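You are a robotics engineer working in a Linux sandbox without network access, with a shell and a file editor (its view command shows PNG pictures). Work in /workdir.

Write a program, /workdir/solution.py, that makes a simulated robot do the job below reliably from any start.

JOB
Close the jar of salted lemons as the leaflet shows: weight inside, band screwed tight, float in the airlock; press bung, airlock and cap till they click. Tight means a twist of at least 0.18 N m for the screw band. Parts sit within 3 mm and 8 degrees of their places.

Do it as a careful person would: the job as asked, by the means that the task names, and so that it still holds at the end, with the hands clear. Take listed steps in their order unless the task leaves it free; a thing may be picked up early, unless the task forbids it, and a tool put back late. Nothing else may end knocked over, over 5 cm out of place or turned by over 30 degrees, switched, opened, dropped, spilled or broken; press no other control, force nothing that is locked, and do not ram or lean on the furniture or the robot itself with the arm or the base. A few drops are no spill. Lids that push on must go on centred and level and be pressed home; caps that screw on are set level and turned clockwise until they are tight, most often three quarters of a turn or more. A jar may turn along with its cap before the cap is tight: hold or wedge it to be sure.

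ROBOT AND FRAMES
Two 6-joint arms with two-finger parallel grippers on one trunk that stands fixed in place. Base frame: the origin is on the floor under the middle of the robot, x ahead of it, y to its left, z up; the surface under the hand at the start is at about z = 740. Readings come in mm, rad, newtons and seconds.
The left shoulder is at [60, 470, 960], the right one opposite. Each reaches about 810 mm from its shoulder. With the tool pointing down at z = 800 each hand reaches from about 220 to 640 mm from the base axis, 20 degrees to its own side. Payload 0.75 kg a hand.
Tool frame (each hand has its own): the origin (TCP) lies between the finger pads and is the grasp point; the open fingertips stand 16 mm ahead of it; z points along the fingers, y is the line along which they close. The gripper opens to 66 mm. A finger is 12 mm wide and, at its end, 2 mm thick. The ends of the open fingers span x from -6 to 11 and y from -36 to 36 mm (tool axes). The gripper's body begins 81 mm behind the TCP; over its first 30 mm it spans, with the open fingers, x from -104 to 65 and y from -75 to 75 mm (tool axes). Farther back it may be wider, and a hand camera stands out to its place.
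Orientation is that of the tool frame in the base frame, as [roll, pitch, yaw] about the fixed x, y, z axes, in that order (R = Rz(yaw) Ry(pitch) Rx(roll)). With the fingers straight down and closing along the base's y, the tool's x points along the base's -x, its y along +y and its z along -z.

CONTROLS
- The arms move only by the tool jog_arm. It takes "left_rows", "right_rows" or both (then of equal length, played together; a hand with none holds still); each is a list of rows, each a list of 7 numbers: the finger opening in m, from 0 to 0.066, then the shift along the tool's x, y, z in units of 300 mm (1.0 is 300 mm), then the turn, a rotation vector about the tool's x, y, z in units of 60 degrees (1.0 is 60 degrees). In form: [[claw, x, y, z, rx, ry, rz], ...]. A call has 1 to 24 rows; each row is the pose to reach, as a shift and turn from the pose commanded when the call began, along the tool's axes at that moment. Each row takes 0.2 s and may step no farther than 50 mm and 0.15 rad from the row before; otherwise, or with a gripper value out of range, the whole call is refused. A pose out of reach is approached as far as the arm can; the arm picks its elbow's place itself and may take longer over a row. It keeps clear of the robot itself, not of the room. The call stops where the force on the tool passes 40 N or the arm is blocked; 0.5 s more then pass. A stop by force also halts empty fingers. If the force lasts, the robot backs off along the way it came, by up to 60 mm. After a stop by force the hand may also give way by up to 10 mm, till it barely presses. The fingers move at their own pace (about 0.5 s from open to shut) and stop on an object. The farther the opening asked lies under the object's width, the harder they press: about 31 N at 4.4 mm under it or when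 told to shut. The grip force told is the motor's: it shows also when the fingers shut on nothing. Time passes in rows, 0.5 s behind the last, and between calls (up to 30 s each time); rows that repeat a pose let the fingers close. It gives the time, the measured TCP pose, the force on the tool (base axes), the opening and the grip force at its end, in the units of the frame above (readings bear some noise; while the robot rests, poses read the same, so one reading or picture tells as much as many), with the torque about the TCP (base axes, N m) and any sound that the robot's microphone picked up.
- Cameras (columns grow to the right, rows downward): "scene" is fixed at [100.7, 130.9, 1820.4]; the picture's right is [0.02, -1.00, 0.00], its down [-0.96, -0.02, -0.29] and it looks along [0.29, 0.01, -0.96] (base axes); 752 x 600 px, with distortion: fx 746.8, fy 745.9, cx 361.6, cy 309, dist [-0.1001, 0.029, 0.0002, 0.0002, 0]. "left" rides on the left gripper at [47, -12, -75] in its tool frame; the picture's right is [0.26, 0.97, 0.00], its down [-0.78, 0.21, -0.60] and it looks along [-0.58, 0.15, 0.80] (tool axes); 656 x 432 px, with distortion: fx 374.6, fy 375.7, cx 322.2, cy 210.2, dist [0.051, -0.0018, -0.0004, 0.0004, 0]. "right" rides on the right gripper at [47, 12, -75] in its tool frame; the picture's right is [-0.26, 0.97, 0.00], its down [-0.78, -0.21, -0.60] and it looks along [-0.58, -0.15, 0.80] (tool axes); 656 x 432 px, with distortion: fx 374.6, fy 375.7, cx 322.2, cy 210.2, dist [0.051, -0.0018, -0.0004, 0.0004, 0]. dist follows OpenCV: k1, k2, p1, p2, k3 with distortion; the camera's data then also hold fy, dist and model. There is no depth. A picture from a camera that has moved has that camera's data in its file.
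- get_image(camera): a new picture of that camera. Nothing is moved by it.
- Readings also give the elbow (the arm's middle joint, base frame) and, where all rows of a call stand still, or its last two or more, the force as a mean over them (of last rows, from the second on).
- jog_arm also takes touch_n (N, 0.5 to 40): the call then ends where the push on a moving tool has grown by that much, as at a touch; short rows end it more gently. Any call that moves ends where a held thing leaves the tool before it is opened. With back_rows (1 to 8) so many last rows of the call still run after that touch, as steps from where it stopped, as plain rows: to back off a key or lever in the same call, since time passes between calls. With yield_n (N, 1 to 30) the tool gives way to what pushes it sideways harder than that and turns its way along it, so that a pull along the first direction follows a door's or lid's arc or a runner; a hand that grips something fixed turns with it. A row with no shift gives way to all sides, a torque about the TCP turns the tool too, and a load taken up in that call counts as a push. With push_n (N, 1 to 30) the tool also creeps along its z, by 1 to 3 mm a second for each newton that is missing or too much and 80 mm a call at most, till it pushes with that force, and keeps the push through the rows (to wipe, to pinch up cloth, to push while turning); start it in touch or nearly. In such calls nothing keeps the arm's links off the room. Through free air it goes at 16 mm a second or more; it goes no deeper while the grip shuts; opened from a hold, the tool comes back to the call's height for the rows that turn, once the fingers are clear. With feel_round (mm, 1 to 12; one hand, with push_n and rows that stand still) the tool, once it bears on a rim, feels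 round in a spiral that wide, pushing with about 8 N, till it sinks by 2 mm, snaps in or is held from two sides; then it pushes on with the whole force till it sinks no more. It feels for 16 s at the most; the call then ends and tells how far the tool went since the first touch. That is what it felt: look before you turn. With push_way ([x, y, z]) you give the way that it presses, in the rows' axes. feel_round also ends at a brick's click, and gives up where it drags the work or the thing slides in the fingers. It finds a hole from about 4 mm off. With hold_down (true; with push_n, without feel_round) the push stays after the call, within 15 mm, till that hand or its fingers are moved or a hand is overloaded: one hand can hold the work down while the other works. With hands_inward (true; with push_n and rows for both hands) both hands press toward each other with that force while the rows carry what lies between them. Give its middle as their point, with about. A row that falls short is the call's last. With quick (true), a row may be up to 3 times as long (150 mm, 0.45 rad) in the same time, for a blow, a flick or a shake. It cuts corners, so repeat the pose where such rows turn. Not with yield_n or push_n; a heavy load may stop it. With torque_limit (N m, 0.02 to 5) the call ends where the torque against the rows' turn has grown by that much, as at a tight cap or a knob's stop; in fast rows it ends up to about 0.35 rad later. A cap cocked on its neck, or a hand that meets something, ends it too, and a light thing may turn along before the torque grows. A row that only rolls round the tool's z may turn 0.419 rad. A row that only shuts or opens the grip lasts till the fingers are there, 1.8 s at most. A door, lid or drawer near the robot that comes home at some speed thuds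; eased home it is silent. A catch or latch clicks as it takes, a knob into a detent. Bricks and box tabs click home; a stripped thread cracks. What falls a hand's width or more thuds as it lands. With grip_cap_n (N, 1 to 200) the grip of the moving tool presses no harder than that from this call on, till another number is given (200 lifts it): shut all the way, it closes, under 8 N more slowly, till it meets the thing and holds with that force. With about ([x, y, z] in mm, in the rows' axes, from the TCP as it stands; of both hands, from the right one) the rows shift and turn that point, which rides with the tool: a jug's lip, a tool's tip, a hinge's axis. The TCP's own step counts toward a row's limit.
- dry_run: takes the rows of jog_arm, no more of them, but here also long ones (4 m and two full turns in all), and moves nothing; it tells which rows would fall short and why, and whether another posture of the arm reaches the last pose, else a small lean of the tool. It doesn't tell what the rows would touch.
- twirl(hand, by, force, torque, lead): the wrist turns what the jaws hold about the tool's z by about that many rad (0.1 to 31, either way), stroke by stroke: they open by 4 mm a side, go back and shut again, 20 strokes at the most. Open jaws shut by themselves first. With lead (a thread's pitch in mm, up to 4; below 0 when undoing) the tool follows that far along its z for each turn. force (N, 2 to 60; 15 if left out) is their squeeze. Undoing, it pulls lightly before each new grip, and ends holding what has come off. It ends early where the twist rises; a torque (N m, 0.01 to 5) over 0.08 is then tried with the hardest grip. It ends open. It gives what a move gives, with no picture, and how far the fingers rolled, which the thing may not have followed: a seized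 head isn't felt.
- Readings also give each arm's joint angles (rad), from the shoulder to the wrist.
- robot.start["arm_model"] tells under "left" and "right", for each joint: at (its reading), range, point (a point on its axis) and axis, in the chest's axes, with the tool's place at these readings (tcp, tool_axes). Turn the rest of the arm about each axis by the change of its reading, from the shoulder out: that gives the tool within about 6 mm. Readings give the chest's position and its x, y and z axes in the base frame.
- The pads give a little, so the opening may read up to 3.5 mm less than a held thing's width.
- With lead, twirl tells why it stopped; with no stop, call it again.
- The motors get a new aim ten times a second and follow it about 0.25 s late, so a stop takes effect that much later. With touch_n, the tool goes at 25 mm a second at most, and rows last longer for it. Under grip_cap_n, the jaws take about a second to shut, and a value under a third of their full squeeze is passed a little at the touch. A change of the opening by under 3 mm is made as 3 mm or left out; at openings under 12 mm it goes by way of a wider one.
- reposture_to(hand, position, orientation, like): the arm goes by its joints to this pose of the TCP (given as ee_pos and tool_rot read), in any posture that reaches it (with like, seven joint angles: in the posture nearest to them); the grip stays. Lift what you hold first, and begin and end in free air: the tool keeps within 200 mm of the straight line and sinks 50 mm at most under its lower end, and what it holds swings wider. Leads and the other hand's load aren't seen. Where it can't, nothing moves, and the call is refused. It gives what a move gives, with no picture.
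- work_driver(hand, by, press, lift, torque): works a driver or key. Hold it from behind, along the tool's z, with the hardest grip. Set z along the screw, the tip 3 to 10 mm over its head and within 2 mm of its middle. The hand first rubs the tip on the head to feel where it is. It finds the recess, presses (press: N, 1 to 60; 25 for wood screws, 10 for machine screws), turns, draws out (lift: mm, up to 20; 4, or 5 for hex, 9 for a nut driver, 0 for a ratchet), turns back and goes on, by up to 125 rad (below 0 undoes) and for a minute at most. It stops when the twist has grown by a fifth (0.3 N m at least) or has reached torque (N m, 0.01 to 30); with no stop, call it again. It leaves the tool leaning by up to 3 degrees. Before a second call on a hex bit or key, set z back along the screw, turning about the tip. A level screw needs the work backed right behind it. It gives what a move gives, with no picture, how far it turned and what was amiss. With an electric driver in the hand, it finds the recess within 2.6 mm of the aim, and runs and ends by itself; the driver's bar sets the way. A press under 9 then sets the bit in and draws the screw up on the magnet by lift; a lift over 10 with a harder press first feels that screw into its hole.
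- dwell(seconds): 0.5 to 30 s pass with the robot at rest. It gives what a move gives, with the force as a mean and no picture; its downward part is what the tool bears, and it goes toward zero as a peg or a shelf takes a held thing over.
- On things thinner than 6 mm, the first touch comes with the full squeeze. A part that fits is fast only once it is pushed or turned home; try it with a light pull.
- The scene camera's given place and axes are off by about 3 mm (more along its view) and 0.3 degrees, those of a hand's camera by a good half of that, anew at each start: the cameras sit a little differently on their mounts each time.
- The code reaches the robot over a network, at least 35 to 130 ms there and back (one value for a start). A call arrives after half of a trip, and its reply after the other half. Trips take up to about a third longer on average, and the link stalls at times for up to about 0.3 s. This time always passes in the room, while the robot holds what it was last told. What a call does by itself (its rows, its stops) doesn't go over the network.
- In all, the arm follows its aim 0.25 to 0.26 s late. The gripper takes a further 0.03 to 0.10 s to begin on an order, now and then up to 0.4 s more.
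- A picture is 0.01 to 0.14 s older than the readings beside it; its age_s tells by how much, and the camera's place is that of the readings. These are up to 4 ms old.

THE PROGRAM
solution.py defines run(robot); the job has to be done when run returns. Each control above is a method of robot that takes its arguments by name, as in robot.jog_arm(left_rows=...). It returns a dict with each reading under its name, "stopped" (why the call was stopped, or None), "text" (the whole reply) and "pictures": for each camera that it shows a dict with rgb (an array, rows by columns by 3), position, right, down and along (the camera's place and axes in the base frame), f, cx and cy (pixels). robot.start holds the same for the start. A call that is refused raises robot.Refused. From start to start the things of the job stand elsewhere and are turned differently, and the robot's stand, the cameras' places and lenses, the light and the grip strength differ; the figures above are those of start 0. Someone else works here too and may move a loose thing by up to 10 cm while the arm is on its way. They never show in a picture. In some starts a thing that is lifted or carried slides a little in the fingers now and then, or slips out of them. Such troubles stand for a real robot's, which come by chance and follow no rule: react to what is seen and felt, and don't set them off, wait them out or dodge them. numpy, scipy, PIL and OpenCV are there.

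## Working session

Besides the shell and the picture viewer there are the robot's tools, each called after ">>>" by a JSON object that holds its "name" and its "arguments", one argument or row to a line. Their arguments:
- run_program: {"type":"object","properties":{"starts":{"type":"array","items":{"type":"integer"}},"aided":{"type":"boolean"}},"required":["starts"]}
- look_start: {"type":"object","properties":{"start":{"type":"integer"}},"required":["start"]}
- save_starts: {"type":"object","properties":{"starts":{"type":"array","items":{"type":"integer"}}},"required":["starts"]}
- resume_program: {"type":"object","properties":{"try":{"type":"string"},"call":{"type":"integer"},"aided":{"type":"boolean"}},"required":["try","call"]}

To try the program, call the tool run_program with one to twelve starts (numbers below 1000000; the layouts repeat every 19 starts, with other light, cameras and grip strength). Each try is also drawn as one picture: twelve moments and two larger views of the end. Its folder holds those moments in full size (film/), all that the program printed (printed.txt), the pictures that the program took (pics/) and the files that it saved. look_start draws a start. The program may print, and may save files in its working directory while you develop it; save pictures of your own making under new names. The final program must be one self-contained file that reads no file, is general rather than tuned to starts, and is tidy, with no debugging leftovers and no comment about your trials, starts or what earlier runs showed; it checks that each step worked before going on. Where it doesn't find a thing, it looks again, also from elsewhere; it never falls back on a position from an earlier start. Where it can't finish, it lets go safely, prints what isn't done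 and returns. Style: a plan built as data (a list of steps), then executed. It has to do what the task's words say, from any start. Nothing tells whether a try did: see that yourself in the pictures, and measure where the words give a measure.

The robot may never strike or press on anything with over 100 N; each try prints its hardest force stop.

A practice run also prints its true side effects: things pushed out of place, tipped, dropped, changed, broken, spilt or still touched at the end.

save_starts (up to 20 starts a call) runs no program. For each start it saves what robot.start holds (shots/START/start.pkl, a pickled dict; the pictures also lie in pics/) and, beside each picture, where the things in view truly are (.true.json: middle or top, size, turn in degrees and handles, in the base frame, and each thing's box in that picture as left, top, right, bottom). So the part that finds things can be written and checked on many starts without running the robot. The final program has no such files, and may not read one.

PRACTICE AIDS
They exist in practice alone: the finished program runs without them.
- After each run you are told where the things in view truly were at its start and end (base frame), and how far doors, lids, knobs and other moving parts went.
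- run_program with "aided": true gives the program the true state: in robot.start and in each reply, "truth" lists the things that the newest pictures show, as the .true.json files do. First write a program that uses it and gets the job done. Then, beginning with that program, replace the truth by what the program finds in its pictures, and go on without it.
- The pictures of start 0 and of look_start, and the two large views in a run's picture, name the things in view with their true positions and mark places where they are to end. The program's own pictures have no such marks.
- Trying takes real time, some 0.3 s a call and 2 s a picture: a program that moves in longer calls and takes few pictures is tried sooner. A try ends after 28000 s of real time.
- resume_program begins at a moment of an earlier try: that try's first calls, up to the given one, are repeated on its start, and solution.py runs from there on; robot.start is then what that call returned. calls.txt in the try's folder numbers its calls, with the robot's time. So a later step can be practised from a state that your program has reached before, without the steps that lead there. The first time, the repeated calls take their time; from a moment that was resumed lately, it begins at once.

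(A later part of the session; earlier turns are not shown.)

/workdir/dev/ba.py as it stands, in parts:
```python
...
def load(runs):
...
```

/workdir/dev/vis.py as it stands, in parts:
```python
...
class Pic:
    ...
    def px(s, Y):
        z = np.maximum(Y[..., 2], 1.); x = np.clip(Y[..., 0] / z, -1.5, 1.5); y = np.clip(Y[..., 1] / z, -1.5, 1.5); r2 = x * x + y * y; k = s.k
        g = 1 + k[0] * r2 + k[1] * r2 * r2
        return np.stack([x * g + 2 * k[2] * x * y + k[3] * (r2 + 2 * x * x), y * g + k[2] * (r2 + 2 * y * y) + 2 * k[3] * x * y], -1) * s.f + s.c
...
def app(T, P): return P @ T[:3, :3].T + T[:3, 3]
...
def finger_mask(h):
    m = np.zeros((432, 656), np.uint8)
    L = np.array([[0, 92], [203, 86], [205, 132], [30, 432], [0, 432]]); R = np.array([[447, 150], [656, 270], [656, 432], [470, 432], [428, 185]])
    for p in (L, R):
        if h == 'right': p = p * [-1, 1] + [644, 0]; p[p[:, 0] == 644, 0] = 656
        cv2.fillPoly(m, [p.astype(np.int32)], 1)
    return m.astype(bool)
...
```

```bash
cd /workdir; cat dev/ba.py; cat dev/an24.py; cat dev/an19.py; cat dev/an15.py
```

```text
import sys; sys.path.insert(0,'/workdir/dev')
from vis import *; from sheet import sheet
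import pickle, os
np.set_printoptions(precision=2,suppress=True,linewidth=200)
def grav(h,q):
    T,a,p=chain(h,q); g=np.array([0,0,-1.])
    ms=[(1,(p[1]+p[2])/2,0.8),(2,p[2]+(p[3]-p[2])*.45,1.0),(5,app(T,np.array([[-15,0,-120.]]))[0],1.0)]
    return np.array([sum(m*a[j]@np.cross(c-p[j],g) for k,c,m in ms if k>=j) for j in range(6)])*9.81e-3
NK=24
def kmodel(h,x,o):
    B=T_(np.eye(3),shoulder(h)); B=B@T_(rv(x[18:21]),x[21:24])@inv(B)
    return B@fk(h,o['q']+x[:6]+x[12:18]*o['g'])@o['M']@T_(rv(x[6:9]),x[9:12])
KS=np.r_[[.06]*6,[.003]*3,[1.5]*3,[1e-6,.003,.003,.02,.02,.02],[.003]*3,[1]*3]
def load(runs):
    O=[]
    for r in runs:
        for e in pickle.load(open(r+'/log.pkl','rb')):
            if e['kind']!='pic' or e['cam']=='scene' or e.get('name')=='fingers' or str(e.get('name'))[:2] in('j0','j1','j2','j3','j4','j5','ju'): continue
            h=e['cam']; pic=Pic(e['r']['pictures'][h]); T=read_pose(e['last'],h)
            O.append(dict(h=h,raw=e['r']['pictures'][h],M=inv(T)@pic.pose,C=pic.pose,q0=read_q(e['last'],h),truth=e['r']['truth'],name=e.get('name')))
    for h in set(o['h'] for o in O):
        Ms=np.array([o['M'] for o in O if o['h']==h]); M=np.median(Ms,0); U,_,V=np.linalg.svd(M[:3,:3]); M[:3,:3]=U@V
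        print(h,M,Ms.std(0)[:3,3])
        for o in O:
            if o['h']==h: o['M']=M; o['q']=ik(h,o['C']@inv(M),o['q0']); o['g']=grav(h,o['q'])
    return O
def build(par):
    p=par
    return dict(
 weight=Shape([(0,0),(p['w_r']-p['w_c'],0),(p['w_r'],p['w_c']),(p['w_r'],p['w_h']),(p['w_k'],p['w_h']+2),(p['w_k'],p['w_H']-.7),(p['w_k']-.7,p['w_H']),(0,p['w_H'])], [(p['w_r'],p['w_h']),(p['w_kt'],p['w_H'])], [cyl(p['w_r'],1,p['w_h']),cyl(p['w_k'],12,22)]),
 lid=Shape([(p['l_i'],0),(20,0),(20,p['l_a']),(p['l_r'],p['l_a']),(p['l_r'],p['l_b']),(p['l_k'],p['l_b']),(p['l_k'],p['l_H']),(p['l_i'],p['l_H'])], [(p['l_r'],p['l_a']),(p['l_r'],p['l_b']),(p['l_k'],p['l_H']),(p['l_i'],p['l_ih'])], [cyl(p['l_k'],p['l_b'],p['l_H'])]),
 band=Shape([(26,0),(p['b_r'],0),(p['b_r'],p['b_h']),(p['b_t'],p['b_H']),(p['b_i'],p['b_H']),(p['b_i'],17),(26,17)], [(p['b_r'],0),(p['b_r'],p['b_h']),(p['b_t'],p['b_H']),(p['b_i'],p['b_H'])], [cyl(p['b_r'],0,17)]),
 bung=Shape([(4,0),(p['u_0'],0),(p['u_1'],3),(p['u_1'],p['u_a']),(p['u_r'],p['u_a']),(p['u_r'],p['u_H']),(p['u_i'],p['u_H'])], [(p['u_0'],0),(p['u_r'],p['u_a']),(p['u_r'],p['u_H']),(p['u_i'],p['u_ih'])], [cyl(p['u_r'],p['u_a'],p['u_H']),cyl(p['u_1'],3,p['u_a'])]),
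 float=Shape([(0,0),(p['f_r'],0),(p['f_r'],p['f_h']),(8,33),(0,33)], [(p['f_r'],0),(p['f_r'],p['f_h'])], [cyl(p['f_r'],0,32)]),
 cap=Shape([(0,0),(p['c_r'],0),(p['c_r'],p['c_h']),(p['c_t'],p['c_H']),(0,p['c_H'])], [(p['c_r'],0),(p['c_r'],p['c_h']),(p['c_t'],p['c_H'])], [cyl(p['c_r'],0,12)]),
 jar=Shape([(0,0),(p['j_r'],0),(p['j_r'],p['j_h']),(44,p['j_h']),(44,90),(25,115),(25,135),(22,135),(22,110),(0,110)], [(p['j_r'],0),(p['j_r'],p['j_h']),(p['j_t'],p['j_H'])], [cyl(p['j_r'],0,p['j_h'])]))
PAR=dict(w_r=20,w_c=1,w_h=6,w_k=6.5,w_kt=6,w_H=23,l_i=7,l_ih=19,l_a=5,l_b=8,l_r=25.5,l_k=12,l_H=20,b_r=29.3,b_h=16.5,b_t=28,b_H=18,b_i=19.5,u_0=6,u_1=7,u_a=10,u_r=11.3,u_H=21,u_i=4,u_ih=20,f_r=9,f_h=32,c_r=19.5,c_h=12,c_t=18.5,c_H=13,j_r=47,j_h=11,j_t=45,j_H=12.5)
def ringvec(sh): return np.r_[sh.rings[:,:2].ravel(),sh.sides[:,0]]
def objs_of(o,S,dpos): 
    out=[]
    for t in o['truth']:
        n=NAMES.get(t['name'])
        if n in S and truth_pose(t) is not None:
            key=(n,)+tuple(np.round(np.array(t['centre'][:2])/1)); T=truth_pose(t); T[:2,3]+=dpos.setdefault(key,np.zeros(2)); out.append((n,key,T))
    return out
def measure(o,pic,S,D,dpos,K,w):
    ob=objs_of(o,S,dpos); rows=[]; m=finger_mask(o['h'])
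    for n,key,T in ob:
        Tc=inv(D)@T; P,u,nn,kk=outline_px(pic,S[n],Tc)
        ok=~m[u[:,1].astype(int),u[:,0].astype(int)]
        for n2,k2,T2 in ob:
            if k2!=key and ok.any(): ok&=~S[n2].blocks(app(inv(T2)@T,P),(inv(T2)@D)[:3,3])
        P,u,nn,kk=P[ok],u[ok],nn[ok],kk[ok]
        if len(u)<5: continue
        g=pic.across(u,nn,K); g=g/(g+.12); oo=np.arange(g.shape[1])*.5-K
        pk=(g[:,1:-1]>=g[:,:-2])&(g[:,1:-1]>g[:,2:]); den=g[:,:-2]-2*g[:,1:-1]+g[:,2:]
        pos=oo[1:-1]+.25*(g[:,:-2]-g[:,2:])/np.minimum(den,-1e-6); wt=pk*g[:,1:-1]**2/(1+(pos/w)**2)**2; j=wt.argmax(1); ii=np.arange(len(u)); W=wt[ii,j]*2; e=np.where(W>0,pos[ii,j],0)
        Y=app(Tc,P); G=np.stack([((pic.px(Y+.01*a)-u)*nn).sum(1)/.01 for a in np.eye(3)],1)
        rows.append((n,key,P,kk,Y,G,Tc,e,W))
    return rows
if __name__=='__main__':
  O=load(['runs/003_start16','runs/004_start16','runs/005_start16'])
  st=pickle.load(open('tmp/ba.pkl','rb')) if os.path.exists('tmp/ba.pkl') else None
  par=dict(PAR); kx={'left':np.r_[np.radians([.7,-.7,2,-3,-1,2.6]),np.zeros(18)],'right':np.r_[np.radians([2.3,1.8,-3.5,-4.7,3.3,-1.3]),np.zeros(18)]}; dpos={}
  if st: par.update(st['par']); kx=st['kx']; dpos=st['dpos']
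  S=build(par)
  for i,o in enumerate(O):
    if st and sys.argv[1]=='keep': o['D']=st['D'][i]; continue
    pic=Pic(o['raw']); pic.pose=kmodel(o['h'],kx[o['h']],o); m=finger_mask(o['h'])
    ob=[(S[n],inv(pic.pose)@T) for n,k,T in objs_of(o,S,dpos)]; L=[outline_px(pic,s,T) for s,T in ob]; u,n=np.vstack([a[1] for a in L]),np.vstack([a[2] for a in L])
    o['D']=pic.pose
    if len(u)<30: continue
    d,v=shift_search(pic,u,n,35 if not st else 12,2,m); z=np.median(np.concatenate([app(T,a[0])[:,2] for (s,T),a in zip(ob,L)])); mid=np.array([0,0,z])
    G=lambda x:T_(rv(x[:3]),x[3:]+mid-rv(x[:3])@mid)
    x,sc,info=solve(pic,lambda x:[(s,G(x)@T) for s,T in ob],[.01]*3+[4]*3,x0=np.r_[0,0,0,d/pic.f*z,0],mask=m,reach=(8,4,2.5))
    o['D']=pic.pose@inv(G(x))
  keys=list(par); pics=[None]*len(O)
  for it,(sr,sp,K,w) in enumerate(eval(sys.argv[2])):
    S=build(par); dS={}
    for a,k in enumerate(keys):
        p2=dict(par); p2[k]+=.01; S2=build(p2)
        for n in S: dS.setdefault(n,[]).append((ringvec(S2[n])-ringvec(S[n]))/.01)
    for o in O: objs_of(o,S,dpos)
    pk=list(dpos); NG=2*NK+len(keys)+2*len(pk); H=np.zeros((NG,NG)); b=np.zeros(NG); keep=[]
    for o in O:
        pic=Pic(o['raw']); rows=measure(o,pic,S,o['D'],dpos,K,w); A=[];E=[];Wt=[]
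        for n,key,P,kk,Y,G,Tc,e,W in rows:
            J=np.zeros((len(P),6+NG)); J[:,:3]=np.cross(G,Y); J[:,3:6]=-G; Go=G@Tc[:3,:3]; c=6+2*NK+len(keys)+2*pk.index(key); J[:,c:c+2]=Go[:,:2]
            rad=(Go[:,:2]*P[:,:2]).sum(1)/np.hypot(P[:,0],P[:,1]); Dm=np.array(dS[n]).T; nr=len(S[n].rings)
            J[:,6+2*NK:6+2*NK+len(keys)]=rad[:,None]*Dm[np.where(kk<100,2*kk,2*nr+kk-100)]+(Go[:,2]*(kk<100))[:,None]*Dm[np.where(kk<100,2*kk+1,0)]
            A.append(J);E.append(e);Wt.append(W*.5)
        h=o['h']; x=kx[h]; Km=kmodel(h,x,o); f=lambda Km:(lambda Z:np.r_[vr(Z[:3,:3]),Z[:3,3]])(inv(Km)@o['D']); r0=f(Km); o['r0']=r0
        J=np.zeros((6,6+NG)); J[:,:6]=np.eye(6); c=6+NK*(h=='right')
        for a in range(NK): d=np.zeros(NK); d[a]=1e-5; J[:,c+a]=(f(kmodel(h,x+d,o))-r0)/1e-5
        sg=np.array([sr]*3+[sp]*3); o['q_']=np.mean(np.concatenate(Wt)) if Wt else 0
        A.append(J);E.append(-r0);Wt.append(1/sg**2/(1+np.sum((r0/sg)**2)/20)); A=np.vstack(A);E=np.concatenate(E);Wt=np.concatenate(Wt)
        Hh=A.T@(A*Wt[:,None]); bb=A.T@(Wt*E); Pi=np.linalg.inv(Hh[:6,:6]); H+=Hh[6:,6:]-Hh[6:,:6]@Pi@Hh[:6,6:]; b+=bb[6:]-Hh[6:,:6]@Pi@bb[:6]; keep.append((Pi,Hh[:6,6:],bb[:6]))
    cur=np.r_[kx['left'],kx['right'],[par[k]-PAR[k] for k in keys],np.concatenate([dpos[k] for k in pk])]; sg=np.r_[KS,KS,[.7]*len(keys),[.15]*(2*len(pk))]
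    dx=np.linalg.solve(H+np.diag(1/sg**2),b-cur/sg**2); kx['left']=kx['left']+dx[:NK]; kx['right']=kx['right']+dx[NK:2*NK]
    for a,k in enumerate(keys): par[k]+=dx[2*NK+a]
    for a,k in enumerate(pk): dpos[k]=dpos[k]+dx[2*NK+len(keys)+2*a:][:2]
    for o,(Pi,Hc,bb) in zip(O,keep): d=Pi@(bb-Hc@dx); o['D']=o['D']@T_(rv(d[:3]),d[3:])
    R=np.array([o['r0'] for o in O]); print(it,'q %.3f'%np.mean([o['q_'] for o in O]),'mad',np.degrees(np.median(abs(R[:,:3]),0))*1.48,np.median(abs(R[:,3:]),0)*1.48,flush=True)
  print({k:round(float(v),2) for k,v in par.items()}); print(np.array(list(dpos.values())).T)
  for h in SIDE: x=kx[h]; print(h,'offs',np.degrees(x[:6]),'cam',np.degrees(x[6:9]),x[9:12],'flex mrad/Nm',x[12:18]*1000,'base',np.degrees(x[18:21]),x[21:])
  pickle.dump(dict(par=par,kx=kx,dpos=dpos,D=[o['D'] for o in O]),open('tmp/ba.pkl','wb'))
import sys; sys.path.insert(0,'/workdir/dev')
from ba import *
O=load(['runs/003_start16','runs/004_start16','runs/005_start16']); st=pickle.load(open('tmp/ba.pkl','rb'))
EXT=dict(weight=(24,26,.2),lid=(29,24,.2),bung=(15,24,.2),float=(12,36,.2),cap=(23,16,.2),band=(33,21,.2),jar=(52,142,.6),cup=(20,66,.3))
acc={n:[0,0] for n in EXT}
cupT=None
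def cupT_(x): return T_(Rz(x[2])@Ry(np.pi/2),[x[0],x[1],756])@T_(np.eye(3),[0,0,-31])
for o,D in zip(O,st['D']):
    pic=Pic(o['raw']); m=finger_mask(o['h']); F=field(pic)*~m[...,None]; V=(~m).astype(np.float32)
    for t in o['truth']:
        n=NAMES.get(t['name'])
        if not n: continue
        c=np.array(t['centre']); Y=app(inv(D),c[None]); u=pic.px(Y)[0]; d=np.linalg.norm(Y)
        if Y[0,2]<50 or d>(420 if n=='jar' else 300) or not(0<u[0]<656 and 0<u[1]<432): continue
        if n=='cup': T=cupT_([c[0],c[1],np.radians(-9)])
        else: T=truth_pose(t); T[:2,3]+=st['dpos'].get((n,)+tuple(np.round(c[:2])),0)
        R,Z,s=EXT[n]; r,z=np.meshgrid(np.arange(.5,R,s),np.arange(-3,Z,s)); Tc=inv(D)@T
        for a in np.arange(36)*np.pi/18+np.random.rand():
            P=np.stack([r*np.cos(a),r*np.sin(a),z],-1); Y=app(Tc,P); u=pic.px(Y); tt=pic.px(Y+.2*Tc[:3,:3]@[-np.sin(a),np.cos(a),0])-u; L=np.linalg.norm(tt,axis=-1); tt/=L[...,None]
            u=u.astype(np.float32); f=cv2.remap(F,u[...,0],u[...,1],1); v=cv2.remap(V,u[...,0],u[...,1],1)*L**2
            acc[n][0]=acc[n][0]+v*(f[...,0]*(tt[...,1]**2-tt[...,0]**2)-2*f[...,1]*tt[...,0]*tt[...,1]); acc[n][1]=acc[n][1]+v
ims=[]
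for n,(R,Z,s) in EXT.items():
    A=acc[n][0]/(acc[n][1]+1e-6); A=np.clip(A,0,None); pk=(A==cv2.dilate(A,np.ones((7,7))))&(A>A.max()*.25)
    print(n,[(round(.5+j*s,1),round(-3+i*s,1),round(float(A[i,j]),2)) for i,j in zip(*np.where(pk))])
    k=min(480/A.shape[0],470/A.shape[1]); im=cv2.resize((A/A.max()*255).astype(np.uint8),None,fx=k,fy=k)[::-1]; c=np.zeros((490,475),np.uint8); c[:im.shape[0],:im.shape[1]]=im; cv2.putText(c,n,(400,480),0,.6,255); ims.append(c)
cv2.imwrite('tmp/a.png',np.vstack([np.hstack(ims[:4]),np.hstack(ims[4:])]))
import sys; sys.path.insert(0,'/workdir/dev')
from ba import *
D=pickle.load(open('tmp/fing.pkl','rb'))
def segs(p,w):
    xa,xc,z0,t,ax,ay,cx,cy=p[:8]; out=[]
    for s in(1,-1):
        A=np.array([xa,s*(w/2+t),z0]); B=np.array([xa,s*w/2,z0]); C=np.array([xc,s*w/2,z0])
        out+=[(A,A+np.array([ax,s*ay,-1])*25,20),(B,C,8),(C,C+np.array([cx,s*cy,-1])*35,20)]
    return out
def pts(p,d):
    h,pic,M,w=d; P=[];T=[]
    for a,b,n in segs(p,w):
        t=(np.arange(n)+1)/(n+1); P.append(a+t[:,None]*(b-a)); T.append(np.tile((b-a)/np.linalg.norm(b-a),(n,1)))
    P=np.vstack(P)-p[8:].reshape(2,3)[int(h=='right')]; Mi=inv(M); u=pic.px(app(Mi,P)); t=pic.px(app(Mi,P+np.vstack(T)*.2))-u
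    return u,np.c_[t[:,1],-t[:,0]]/np.linalg.norm(t,axis=1,keepdims=True)
p0=np.r_[8,-2,16,1.5,.22,.33,-.25,.06,np.zeros(6)]; sg=np.r_[2,2,.3,1,.2,.2,.2,.2,[.7]*6]; p=p0.copy()
for K in (25,20,12,8,5,3,2,2):
    H=np.diag(1/sg**2); b=(p0-p)/sg**2; R=[]
    for d in D:
        if d[3]<30: continue
        u,n=pts(p,d); pic=d[1]; g=pic.across(u,n,K); o=np.arange(g.shape[1])*.5-K; j=(g/(1+(o/K)**2)).argmax(1); ii=np.arange(len(u)); jj=np.clip(j,1,len(o)-2)
        e=o[jj]+.25*(g[ii,jj-1]-g[ii,jj+1])/np.minimum(g[ii,jj-1]-2*g[ii,jj]+g[ii,jj+1],-1e-6); e=np.clip(e,-K,K); W=(g[ii,j]>.3)/(1+(e/(K/2))**2)/(K/2)**2
        J=np.stack([((pts(p+1e-4*a,d)[0]-u)*n).sum(1)/1e-4 for a in np.eye(14)],1); H+=J.T@(J*W[:,None]); b+=J.T@(W*e); R.append(e)
    p=p+np.linalg.solve(H,b); print(K,np.median(np.abs(R)),p)
ims=[]
for d in [D[0],D[2],D[6],D[8]]:
    im=cv2.resize(((d[1].rgb/255.)**.55*255).astype(np.uint8),None,fx=1.5,fy=1.5)[...,::-1].copy()
    for u in pts(p,d)[0]: cv2.circle(im,tuple(np.round((u+.5)*1.5-.5).astype(int)),1,(0,0,255),-1)
    ims.append(im)
cv2.imwrite('tmp/a.png',np.vstack([np.hstack(ims[:2]),np.hstack(ims[2:])]))
for h in SIDE:
    A=[];Y=[];RR=[];Q=[]
    for r in ('003','004','005'):
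        for e in pickle.load(open(f'runs/{r}_start16/log.pkl','rb')):
            if e['kind']=='pic' and e['cam']==h:
                T=read_pose(e['last'],h); C=Pic(e['r']['pictures'][h]).pose; A.append(np.c_[T[:3,:3],np.eye(3)]); Y.append(C[:3,3]-T[:3,3]); RR.append(T[:3,:3].T@C[:3,:3]); Q.append(fk(h,read_q(e['last'],h))[:3,3]-T[:3,3])
    A=np.vstack(A);Y=np.concatenate(Y); c=np.linalg.lstsq(A,Y,rcond=None)[0]; r=(A@c-Y).reshape(-1,3); print(h,len(RR),c,r.std(0),np.median(abs(r),0)*1.48,'rot mrad',np.std([vr(RR[0].T@x) for x in RR],0)*1000,'fk-ee',np.mean(Q,0),np.std(Q,0))
import json,glob,numpy as np,cv2
ims=[]
for s in range(19):
    th={}
    for f in glob.glob(f'shots/{s}/pics/*.true.json'):
        for t in json.load(open(f))['things']: th[t['name']]=t
    im=np.full((330,480,3),255,np.uint8); sc=0.4
    P=lambda x,y:(int(240-y*sc),int(330-(x-20)*sc))
    for n,t in th.items():
        c=t['centre']; sz=t['size']
        col={'lemon jar':(0,200,200),'brown weight':(30,60,120),'white jar lid':(150,150,150),'orange float':(0,140,255),'screw band':(0,150,190),'red bung':(0,0,220),'airlock cup':(200,120,0),'green airlock cap':(0,180,0)}.get(n,(0,0,0))
        if n in('leaflet','airlock drainer','airlock cup'):
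            L,W=(62,32) if n=='airlock cup' else sz[:2]; a=np.radians(t['yaw']); u=np.array([np.cos(a),np.sin(a)]); v=np.array([-u[1],u[0]])
            cv2.polylines(im,[np.array([P(*(np.array(c[:2])+i*u*L/2+j*v*W/2)) for i,j in((1,1),(1,-1),(-1,-1),(-1,1))])],True,col)
        else: cv2.circle(im,P(*c[:2]),int(sz[0]/2*sc),col,-1 if sum(col) else 1)
    for y in(470,-470): cv2.circle(im,P(60,y),4,(0,0,0),-1); cv2.circle(im,P(60,y),int(590*sc),(200,200,200))
    cv2.putText(im,str(s),(5,20),0,.7,(0,0,0)); cv2.rectangle(im,(0,0),(479,329),(0,0,0)); ims.append(im)
    print(s,{n:(th[n]['centre'][:2],th[n]['yaw']) for n in('leaflet','salt mill','airlock drainer','pot of basil','lemon jar') if n in th},[n for n in th if n not in('leaflet','salt mill','airlock drainer','pot of basil','lemon jar','brown weight','white jar lid','orange float','screw band','red bung','airlock cup','green airlock cap')])
ims.append(ims[0]*0+255)
cv2.imwrite('tmp/a.png',np.vstack([np.hstack(ims[i:i+4]) for i in range(0,20,4)]))
```

View /workdir/start0/pics/000_scene.png

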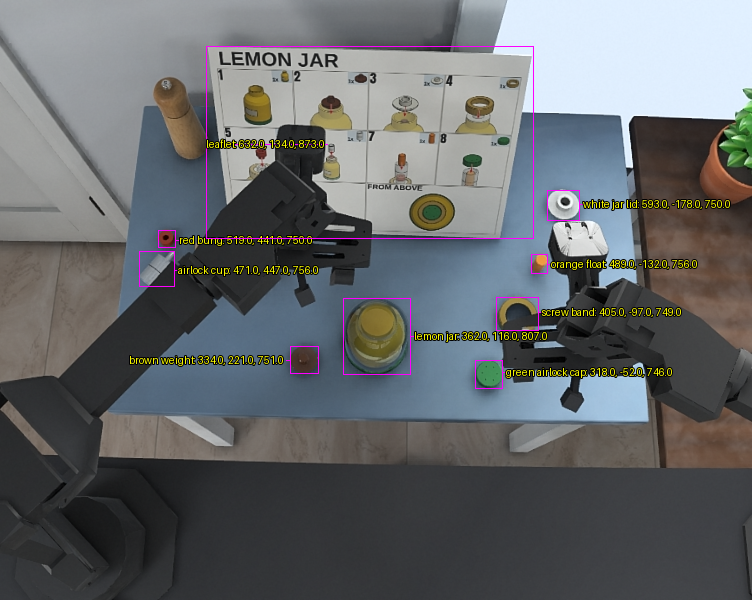

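```bash
cd /workdir; sed -i "s/        if not n: continue/        if not n or (n!='cup' and truth_pose(t) is None): continue/" dev/an24.py; rm -f tmp/a.png; time python dev/an24.py; cat shots/16/pics/000_scene.true.json | head -c 3000
```

```text
right [[ -0.26  -0.78  -0.58  46.83]
 [  0.97  -0.2   -0.15  13.15]
 [  0.    -0.6    0.8  -74.31]
 [  0.     0.     0.     1.  ]] [0.54 0.48 0.2 ]
left [[  0.26  -0.77  -0.58  47.  ]
 [  0.97   0.21   0.15 -12.08]
 [  0.    -0.6    0.8  -74.57]
 [  0.     0.     0.     1.  ]] [0.36 0.33 0.26]
weight [(np.float64(1.5), np.float64(-3.0), 0.16), (np.float64(19.5), np.float64(-3.0), 0.19), (np.float64(23.7), np.float64(-2.0), 0.16), (np.float64(21.7), np.float64(-1.8), 0.17), (np.float64(20.1), np.float64(-1.6), 0.2), (np.float64(23.9), np.float64(-1.2), 0.16), (np.float64(19.9), np.float64(-0.8), 0.2), (np.float64(20.1), np.float64(0.4), 0.21), (np.float64(4.3), np.float64(0.6), 0.18), (np.float64(19.3), np.float64(1.4), 0.17), (np.float64(20.3), np.float64(1.6), 0.21), (np.float64(21.9), np.float64(2.0), 0.23), (np.float64(23.1), np.float64(3.8), 0.24), (np.float64(21.9), np.float64(4.4), 0.25), (np.float64(23.1), np.float64(6.6), 0.15), (np.float64(20.1), np.float64(7.0), 0.58), (np.float64(23.9), np.float64(7.6), 0.15), (np.float64(8.1), np.float64(9.0), 0.44), (np.float64(21.9), np.float64(11.4), 0.17), (np.float64(20.7), np.float64(12.6), 0.17), (np.float64(21.1), np.float64(13.4), 0.18), (np.float64(1.3), np.float64(14.6), 0.2), (np.float64(7.3), np.float64(16.0), 0.16), (np.float64(6.9), np.float64(19.6), 0.48), (np.float64(5.9), np.float64(20.6), 0.59), (np.float64(10.9), np.float64(25.2), 0.15)]
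lid [(np.float64(24.7), np.float64(-1.0), 0.3), (np.float64(26.7), np.float64(0.6), 0.32), (np.float64(6.5), np.float64(2.4), 0.26), (np.float64(27.3), np.float64(2.6), 0.34), (np.float64(27.5), np.float64(4.0), 0.35), (np.float64(8.9), np.float64(4.6), 0.23), (np.float64(13.7), np.float64(5.0), 0.23), (np.float64(26.1), np.float64(5.6), 0.57), (np.float64(3.7), np.float64(7.8), 0.24), (np.float64(25.7), np.float64(7.8), 0.77), (np.float64(12.7), np.float64(8.0), 0.31), (np.float64(8.7), np.float64(8.2), 0.23), (np.float64(14.3), np.float64(9.4), 0.27), (np.float64(5.5), np.float64(10.4), 0.31), (np.float64(10.1), np.float64(10.4), 0.21), (np.float64(2.5), np.float64(12.0), 0.26), (np.float64(12.9), np.float64(12.0), 0.22), (np.float64(16.1), np.float64(12.6), 0.23), (np.float64(19.1), np.float64(13.4), 0.24), (np.float64(12.9), np.float64(15.0), 0.22), (np.float64(17.9), np.float64(15.4), 0.23), (np.float64(16.5), np.float64(16.6), 0.25), (np.float64(7.3), np.float64(18.2), 0.84), (np.float64(12.5), np.float64(19.0), 0.59), (np.float64(2.5), np.float64(20.8), 0.21), (np.float64(1.7), np.float64(22.8), 0.24), (np.float64(4.1), np.float64(23.8), 0.22)]
bung [(np.float64(6.3), np.float64(-1.2), 0.23), (np.float64(9.3), np.float64(-0.4), 0.21), (np.float64(7.3), np.float64(0.0), 0.24), (np.float64(11.1), np.float64(1.6), 0.22), (np.float64(10.5), np.float64(2.6), 0.22), (np.float64(11.7), np.float64(8.8), 0.43), (np.float64(12.9), np.float64(14.6), 0.31), (np.float64(4.3), np.float64(18.6), 0.82), (np.float64(11.5), np.float64(19.4), 0.68), (np.float64(1.1), np.float64(21.8), 0.21), (np.float64(8.5), np.float64(23.6), 0.28)]
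float [(np.float64(9.1), np.float64(-0.4), 0.41), (np.float64(8.9), np.float64(30.8), 0.71)]
cap [(np.float64(19.3), np.float64(-3.0), 0.27), (np.float64(22.9), np.float64(-0.4), 0.34), (np.float64(17.3), np.float64(0.0), 0.2), (np.float64(22.5), np.float64(1.6), 0.35), (np.float64(17.7), np.float64(2.4), 0.21), (np.float64(21.5), np.float64(4.6), 0.4), (np.float64(19.1), np.float64(12.4), 0.61)]
band [(np.float64(28.5), np.float64(-2.6), 0.35), (np.float64(26.5), np.float64(-1.2), 0.35), (np.float64(29.3), np.float64(-0.4), 0.34), (np.float64(24.5), np.float64(0.6), 0.27), (np.float64(27.1), np.float64(1.4), 0.21), (np.float64(22.5), np.float64(2.4), 0.21), (np.float64(31.1), np.float64(4.0), 0.21), (np.float64(31.5), np.float64(6.2), 0.21), (np.float64(6.3), np.float64(6.4), 0.2), (np.float64(9.1), np.float64(8.2), 0.21), (np.float64(23.9), np.float64(10.4), 0.21), (np.float64(30.9), np.float64(11.2), 0.21), (np.float64(22.3), np.float64(12.2), 0.22), (np.float64(29.1), np.float64(15.8), 0.68), (np.float64(19.7), np.float64(17.4), 0.82), (np.float64(27.7), np.float64(17.4), 0.62), (np.float64(22.9), np.float64(20.0), 0.25), (np.float64(14.7), np.float64(20.2), 0.21)]
jar [(np.float64(27.5), np.float64(-2.4), 0.12), (np.float64(46.7), np.float64(0.0), 0.35), (np.float64(38.3), np.float64(7.2), 0.22), (np.float64(47.3), np.float64(13.8), 0.32), (np.float64(44.9), np.float64(14.4), 0.32), (np.float64(43.1), np.float64(27.0), 0.25), (np.float64(45.5), np.float64(39.0), 0.23), (np.float64(45.5), np.float64(46.8), 0.15), (np.float64(41.3), np.float64(49.8), 0.15), (np.float64(32.9), np.float64(52.2), 0.1), (np.float64(45.5), np.float64(54.0), 0.15), (np.float64(44.9), np.float64(64.8), 0.24), (np.float64(40.7), np.float64(69.0), 0.23), (np.float64(44.9), np.float64(77.4), 0.22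), (np.float64(38.9), np.float64(84.6), 0.29), (np.float64(43.7), np.float64(90.6), 0.31), (np.float64(42.5), np.float64(94.8), 0.29), (np.float64(34.7), np.float64(102.0), 0.12), (np.float64(29.3), np.float64(103.2), 0.28), (np.float64(25.7), np.float64(109.2), 0.24), (np.float64(22.1), np.float64(111.6), 0.3), (np.float64(26.3), np.float64(112.2), 0.23), (np.float64(5.9), np.float64(120.6), 0.13), (np.float64(12.5), np.float64(122.4), 0.15), (np.float64(1.1), np.float64(125.4), 0.11), (np.float64(22.1), np.float64(133.8), 0.41), (np.float64(25.7), np.float64(133.8), 0.4)]
cup [(np.float64(2.0), np.float64(-0.6), 0.29), (np.float64(14.6), np.float64(15.3), 0.27), (np.float64(14.9), np.float64(39.0), 0.35), (np.float64(0.5), np.float64(43.8), 0.11), (np.float64(1.7), np.float64(54.6), 0.17), (np.float64(14.9), np.float64(61.8), 0.39), (np.float64(0.8), np.float64(63.0), 0.1), (np.float64(2.9), np.float64(63.0), 0.1), (np.float64(6.5), np.float64(65.4), 0.1)]
{"time_s": 0.0, "things": [{"name": "lemon jar", "centre": [410.0, 60.0, 807.0], "size": [94.0, 94.0, 135.0], "yaw": -90.0, "tilt": 0, "foot_top_z": [740.0, 875.0], "box": [323, 208, 396, 296]}, {"name": "brown weight", "centre": [285.0, 270.0, 751.0], "size": [40.0, 40.0, 23.0], "yaw": 34.0, "tilt": 0, "foot_top_z": [740.0, 763.0], "box": [166, 273, 197, 304]}, {"name": "white jar lid", "centre": [393.0, -53.0, 750.0], "size": [51.0, 51.0, 20.0], "yaw": 171.0, "tilt": 0, "foot_top_z": [740.0, 760.0], "box": [415, 284, 453, 321]}, {"name": "orange float", "centre": [330.0, 69.0, 756.0], "size": [18.0, 18.0, 33.0], "yaw": -176.0, "tilt": 0, "foot_top_z": [740.0, 773.0], "box": [323, 300, 338, 319]}, {"name": "screw band", "centre": [383.0, -136.0, 749.0], "size": [59.0, 59.0, 18.0], "yaw": 176.0, "tilt": 0, "foot_top_z":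 [740.0, 758.0], "box": [467, 308, 514, 354]}, {"name": "red bung", "centre": [473.0, 142.0, 750.0], "size": [23.0, 22.0, 21.0], "yaw": -12.0, "tilt": 0, "foot_top_z": [740.0, 761.0], "box": [313, 188, 330, 207]}, {"name": "airlock cup", "centre": [388.0, 189.0, 756.0], "size": [32.0, 32.0, 62.0], "yaw": -9.0, "tilt": 90, "foot_top_z": [740.0, 772.0], "box": [249, 214, 287, 259]}, {"name": "green airlock cap", "centre": [342.0, -254.0, 746.0], "size": [39.0, 39.0, 13.0], "yaw": 48.0, "tilt": 0, "foot_top_z": [740.0, 753.0], "box": [548, 377, 580, 408]}, {"name": "airlock drainer", "centre": [430.0, 280.0, 754.0], "size": [124.0, 56.0, 28.0], "yaw": -90.0, "tilt": 0, "foot_top_z": [740.0, 768.0], "box": [167, 155, 267, 227]}, {"name": "leaflet", "centre": [610.0, -5.0, 873.0], "size": [420.0, 193.0, 265.0], "yaw": -90.0, "tilt": 0, "foot_top_z": [740.0, 1005.0], "box": [292, -12, 683, 265]}, {"name": "salt mill", "centre": [640.0, 370.0, 830.0], "size": [56.0, 56.0, 180.0], "yaw": -90.0, "tilt": 0, "foot_top_z": [740.0, 920.0], "box": [184, -12, 241, 65]}, {"name": "pot of basil", "centre": [595.0, -500.0, 865.0], "size": [160.0, 160.0, 250.0], "yaw": -70.0, "tilt": 0, "foot_top_z": [740.0, 990.0], "box": [755, 267, 762, 303]}]}
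real	0m18.605s
user	0m18.490s
sys	0m0.219s
```

View /workdir/tmp/a.png

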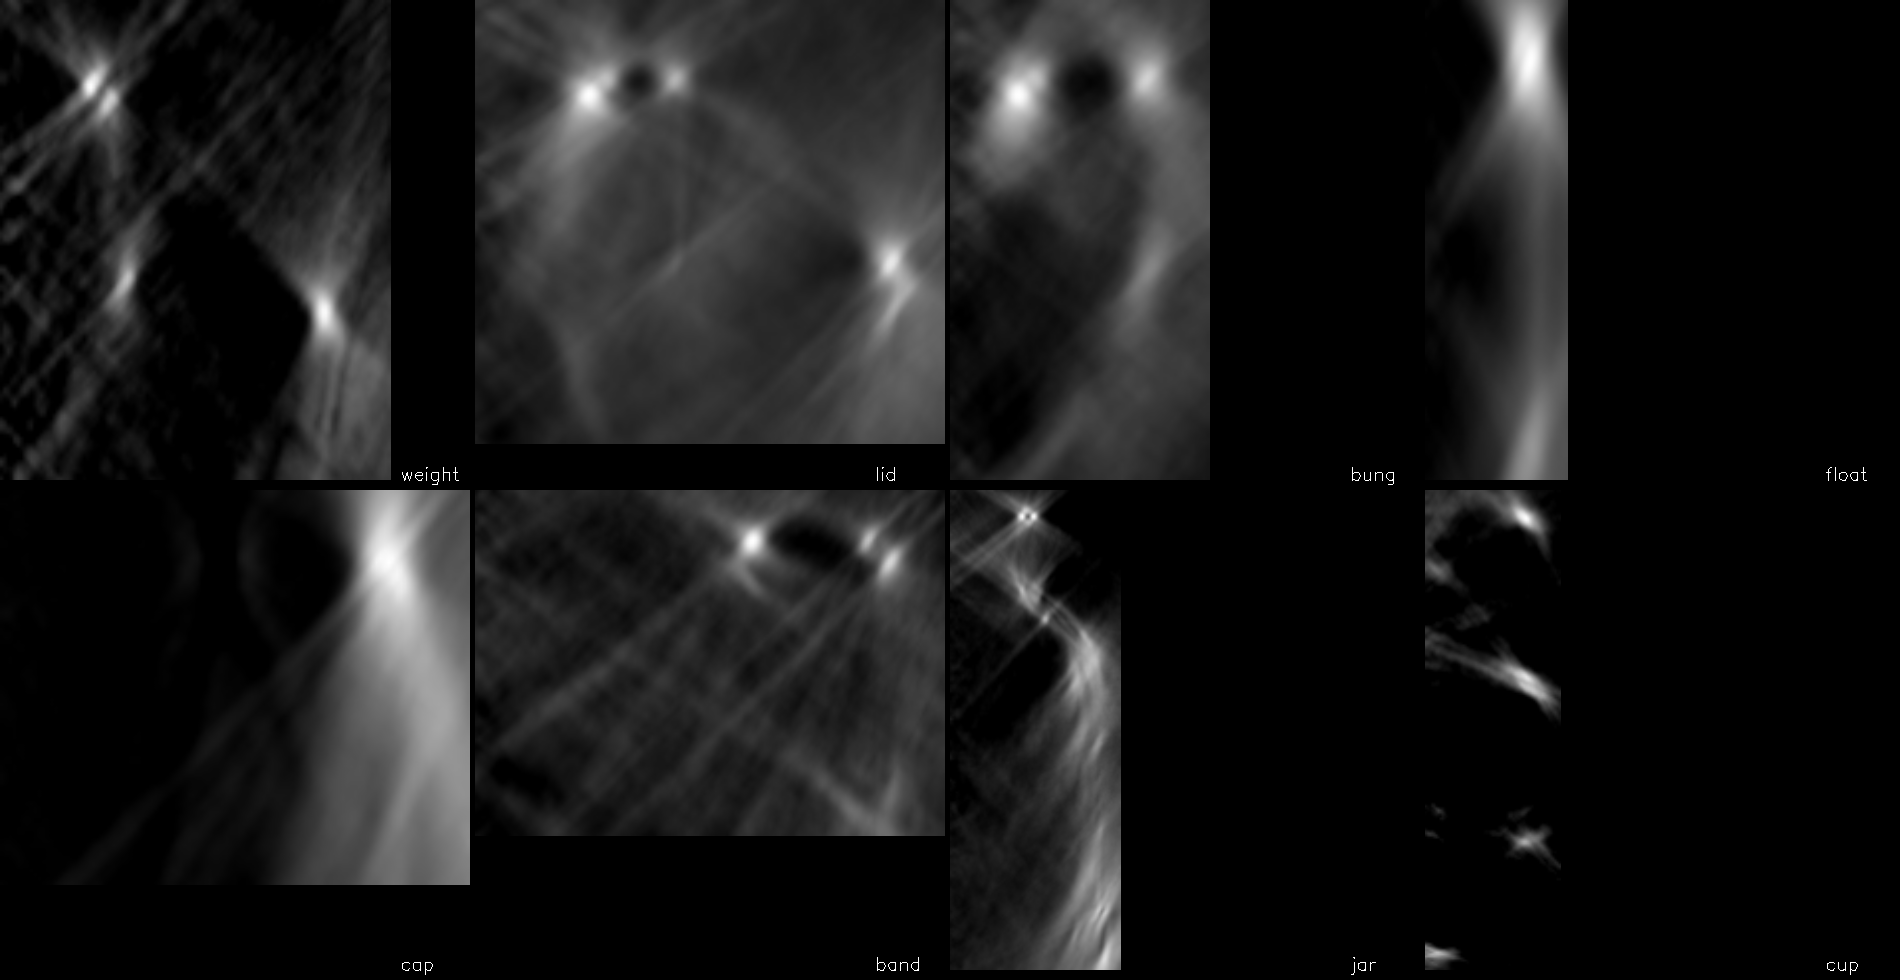

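```bash
cd /workdir; cat > dev/an25.py <<'E'
import sys; sys.path.insert(0,'/workdir/dev')
from ba import *
O=load(['runs/003_start16','runs/004_start16','runs/005_start16']); st=pickle.load(open('tmp/ba.pkl','rb'))
out=[]
for name,R,N in (('airlock cup',48,10),('lemon jar',95,5)):
  c_=[]
  for o,D in zip(O,st['D']):
    pic=Pic(o['raw']); m=finger_mask(o['h'])
    for t in o['truth']:
        if t['name']==name:
            Y=app(inv(D),np.array([t['centre']])); u=pic.px(Y)[0]; d=np.linalg.norm(Y); r=R*375/d
            if Y[0,2]>50 and r*.6<u[0]<656-r*.6 and r*.6<u[1]<432-r*.6 and not m[int(u[1]),int(u[0])]:
                c_.append((d,cv2.resize(cv2.getRectSubPix(pic.rgb,(int(2*r),int(2*r)),tuple(map(float,u))),(300,300),interpolation=cv2.INTER_CUBIC)))
  c_.sort(key=lambda a:a[0]); print([int(a[0]) for a in c_]); out+=[a[1] for a in c_[:2*N:2]]
while len(out)%5: out.append(out[0]*0)
cv2.imwrite('tmp/a.png',np.vstack([np.hstack(out[i:i+5]) for i in range(0,len(out),5)])[...,::-1])
E
rm tmp/a.png; python dev/an25.py | tail -2
```

```text
[122, 142, 218, 223, 226, 286, 288, 288, 289, 296, 301, 303, 304, 307, 320, 320, 320, 321, 321, 322, 323, 329, 330, 331, 333, 333, 335, 340, 342, 345, 345, 351, 351, 352, 363, 382, 391, 395, 398, 404, 406, 409, 467, 468, 472, 481, 481, 481, 495, 496, 500, 512, 534, 535, 536, 540, 545, 545, 548, 550, 550, 550, 550, 551, 551, 551, 552, 555, 560, 561, 566, 567, 572, 573, 594, 605]
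[230, 238, 241, 248, 248, 252, 253, 253, 254, 255, 255, 256, 257, 258, 258, 258, 258, 258, 258, 258, 258, 259, 259, 260, 260, 260, 261, 261, 262, 264, 266, 268, 269, 270, 270, 272, 275, 276, 276, 277, 277, 279, 280, 281, 286, 288, 290, 298, 299, 302, 303, 303, 304, 306, 311, 311, 311, 315, 317, 320, 320, 323, 327, 327, 328, 329, 331, 332, 338, 339, 342, 342, 344, 348, 348, 349, 349, 350, 352, 353, 358, 361, 362, 369, 372, 374, 381, 383, 385, 389, 395, 412, 413, 413, 414, 415, 417, 418, 420, 421, 423, 423, 424, 424, 424, 425, 425, 425, 428, 431, 433, 438, 442, 443, 445, 464, 481]
```

View /workdir/tmp/a.png

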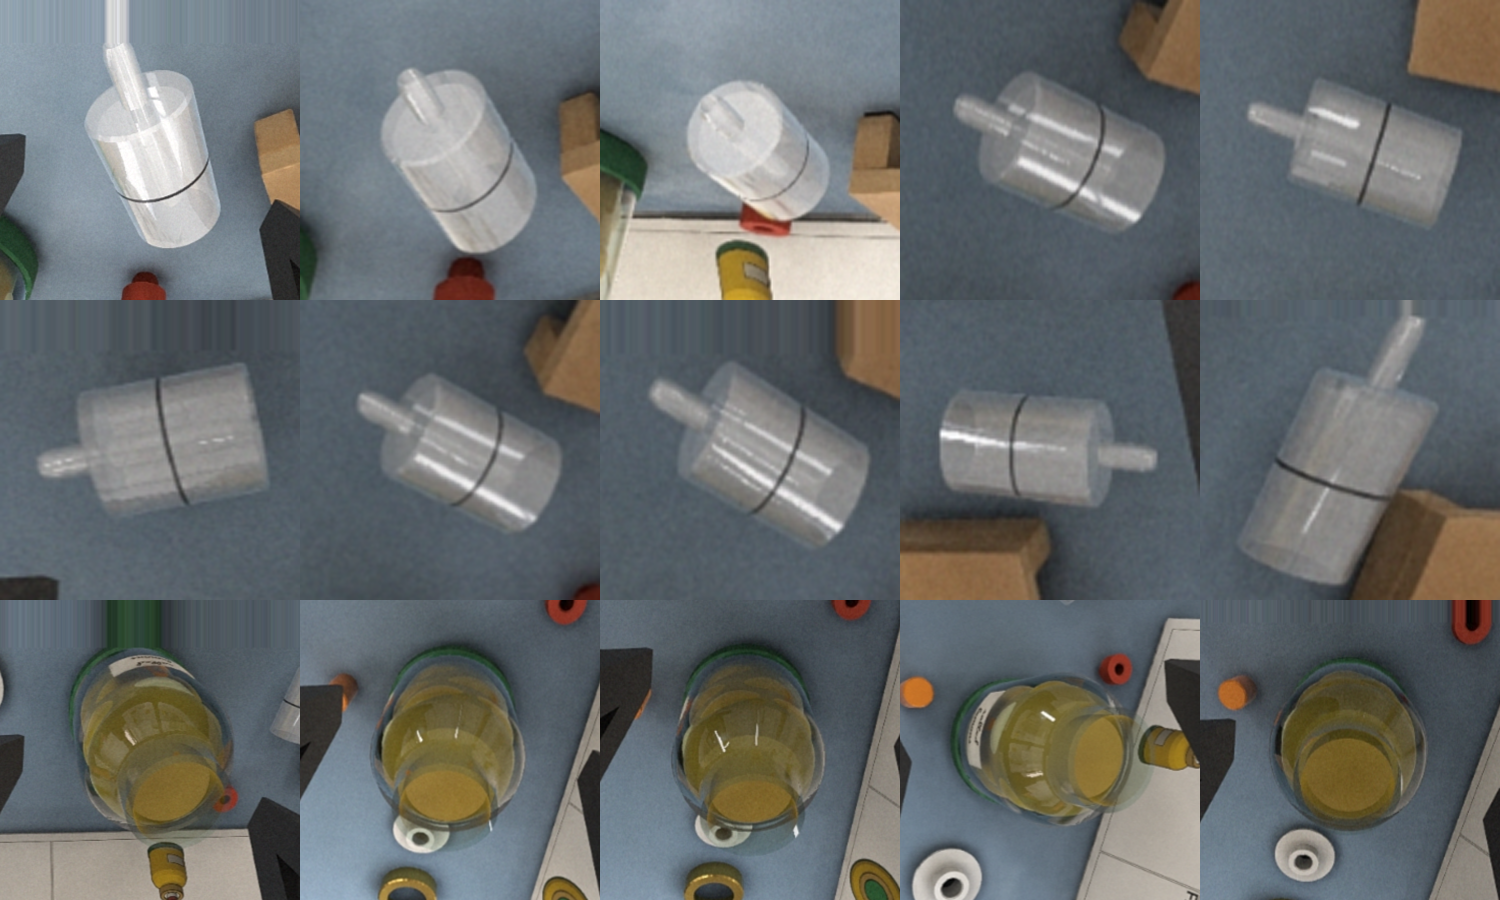

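```bash
cd /workdir; cat > dev/an26.py <<'E'
import sys; sys.path.insert(0,'/workdir/dev')
from ba import *
D=pickle.load(open('tmp/fing.pkl','rb')); print([(d[0],d[3]) for d in D])
ims=[]
for h,pic,M,w in D[:6]:
    im=((pic.rgb/255.)**.5*255).astype(np.uint8).copy()
    for s in (1,-1):
        for z in (16,0,-15,-30,-45,-60):
            b=16-z; P=np.array([[8+.19*b,s*(w/2+1.9+.46*b),z],[8+.19*b,s*(w/2+.09*b),z],[-2-.34*b,s*(w/2+.09*b),z],[-2-.34*b,s*(w/2+1.9+.46*b),z]])
            Y=app(inv(M),P)
            cv2.polylines(im,[np.round(pic.px(Y)).astype(np.int32)],True,(255,0,255),1)
    ims.append(im)
cv2.imwrite('tmp/a.png',np.vstack([np.hstack(ims[:3]),np.hstack(ims[3:6])])[...,::-1])
E
rm tmp/a.png; python dev/an26.py | tail -2
```

```text
[('left', 65.9), ('left', 49.9), ('left', 35.1), ('left', 19.9), ('left', 10.1), ('left', 0.0), ('right', 65.9), ('right', 49.9), ('right', 35.1), ('right', 19.9), ('right', 10.1), ('right', 0.0)]
```

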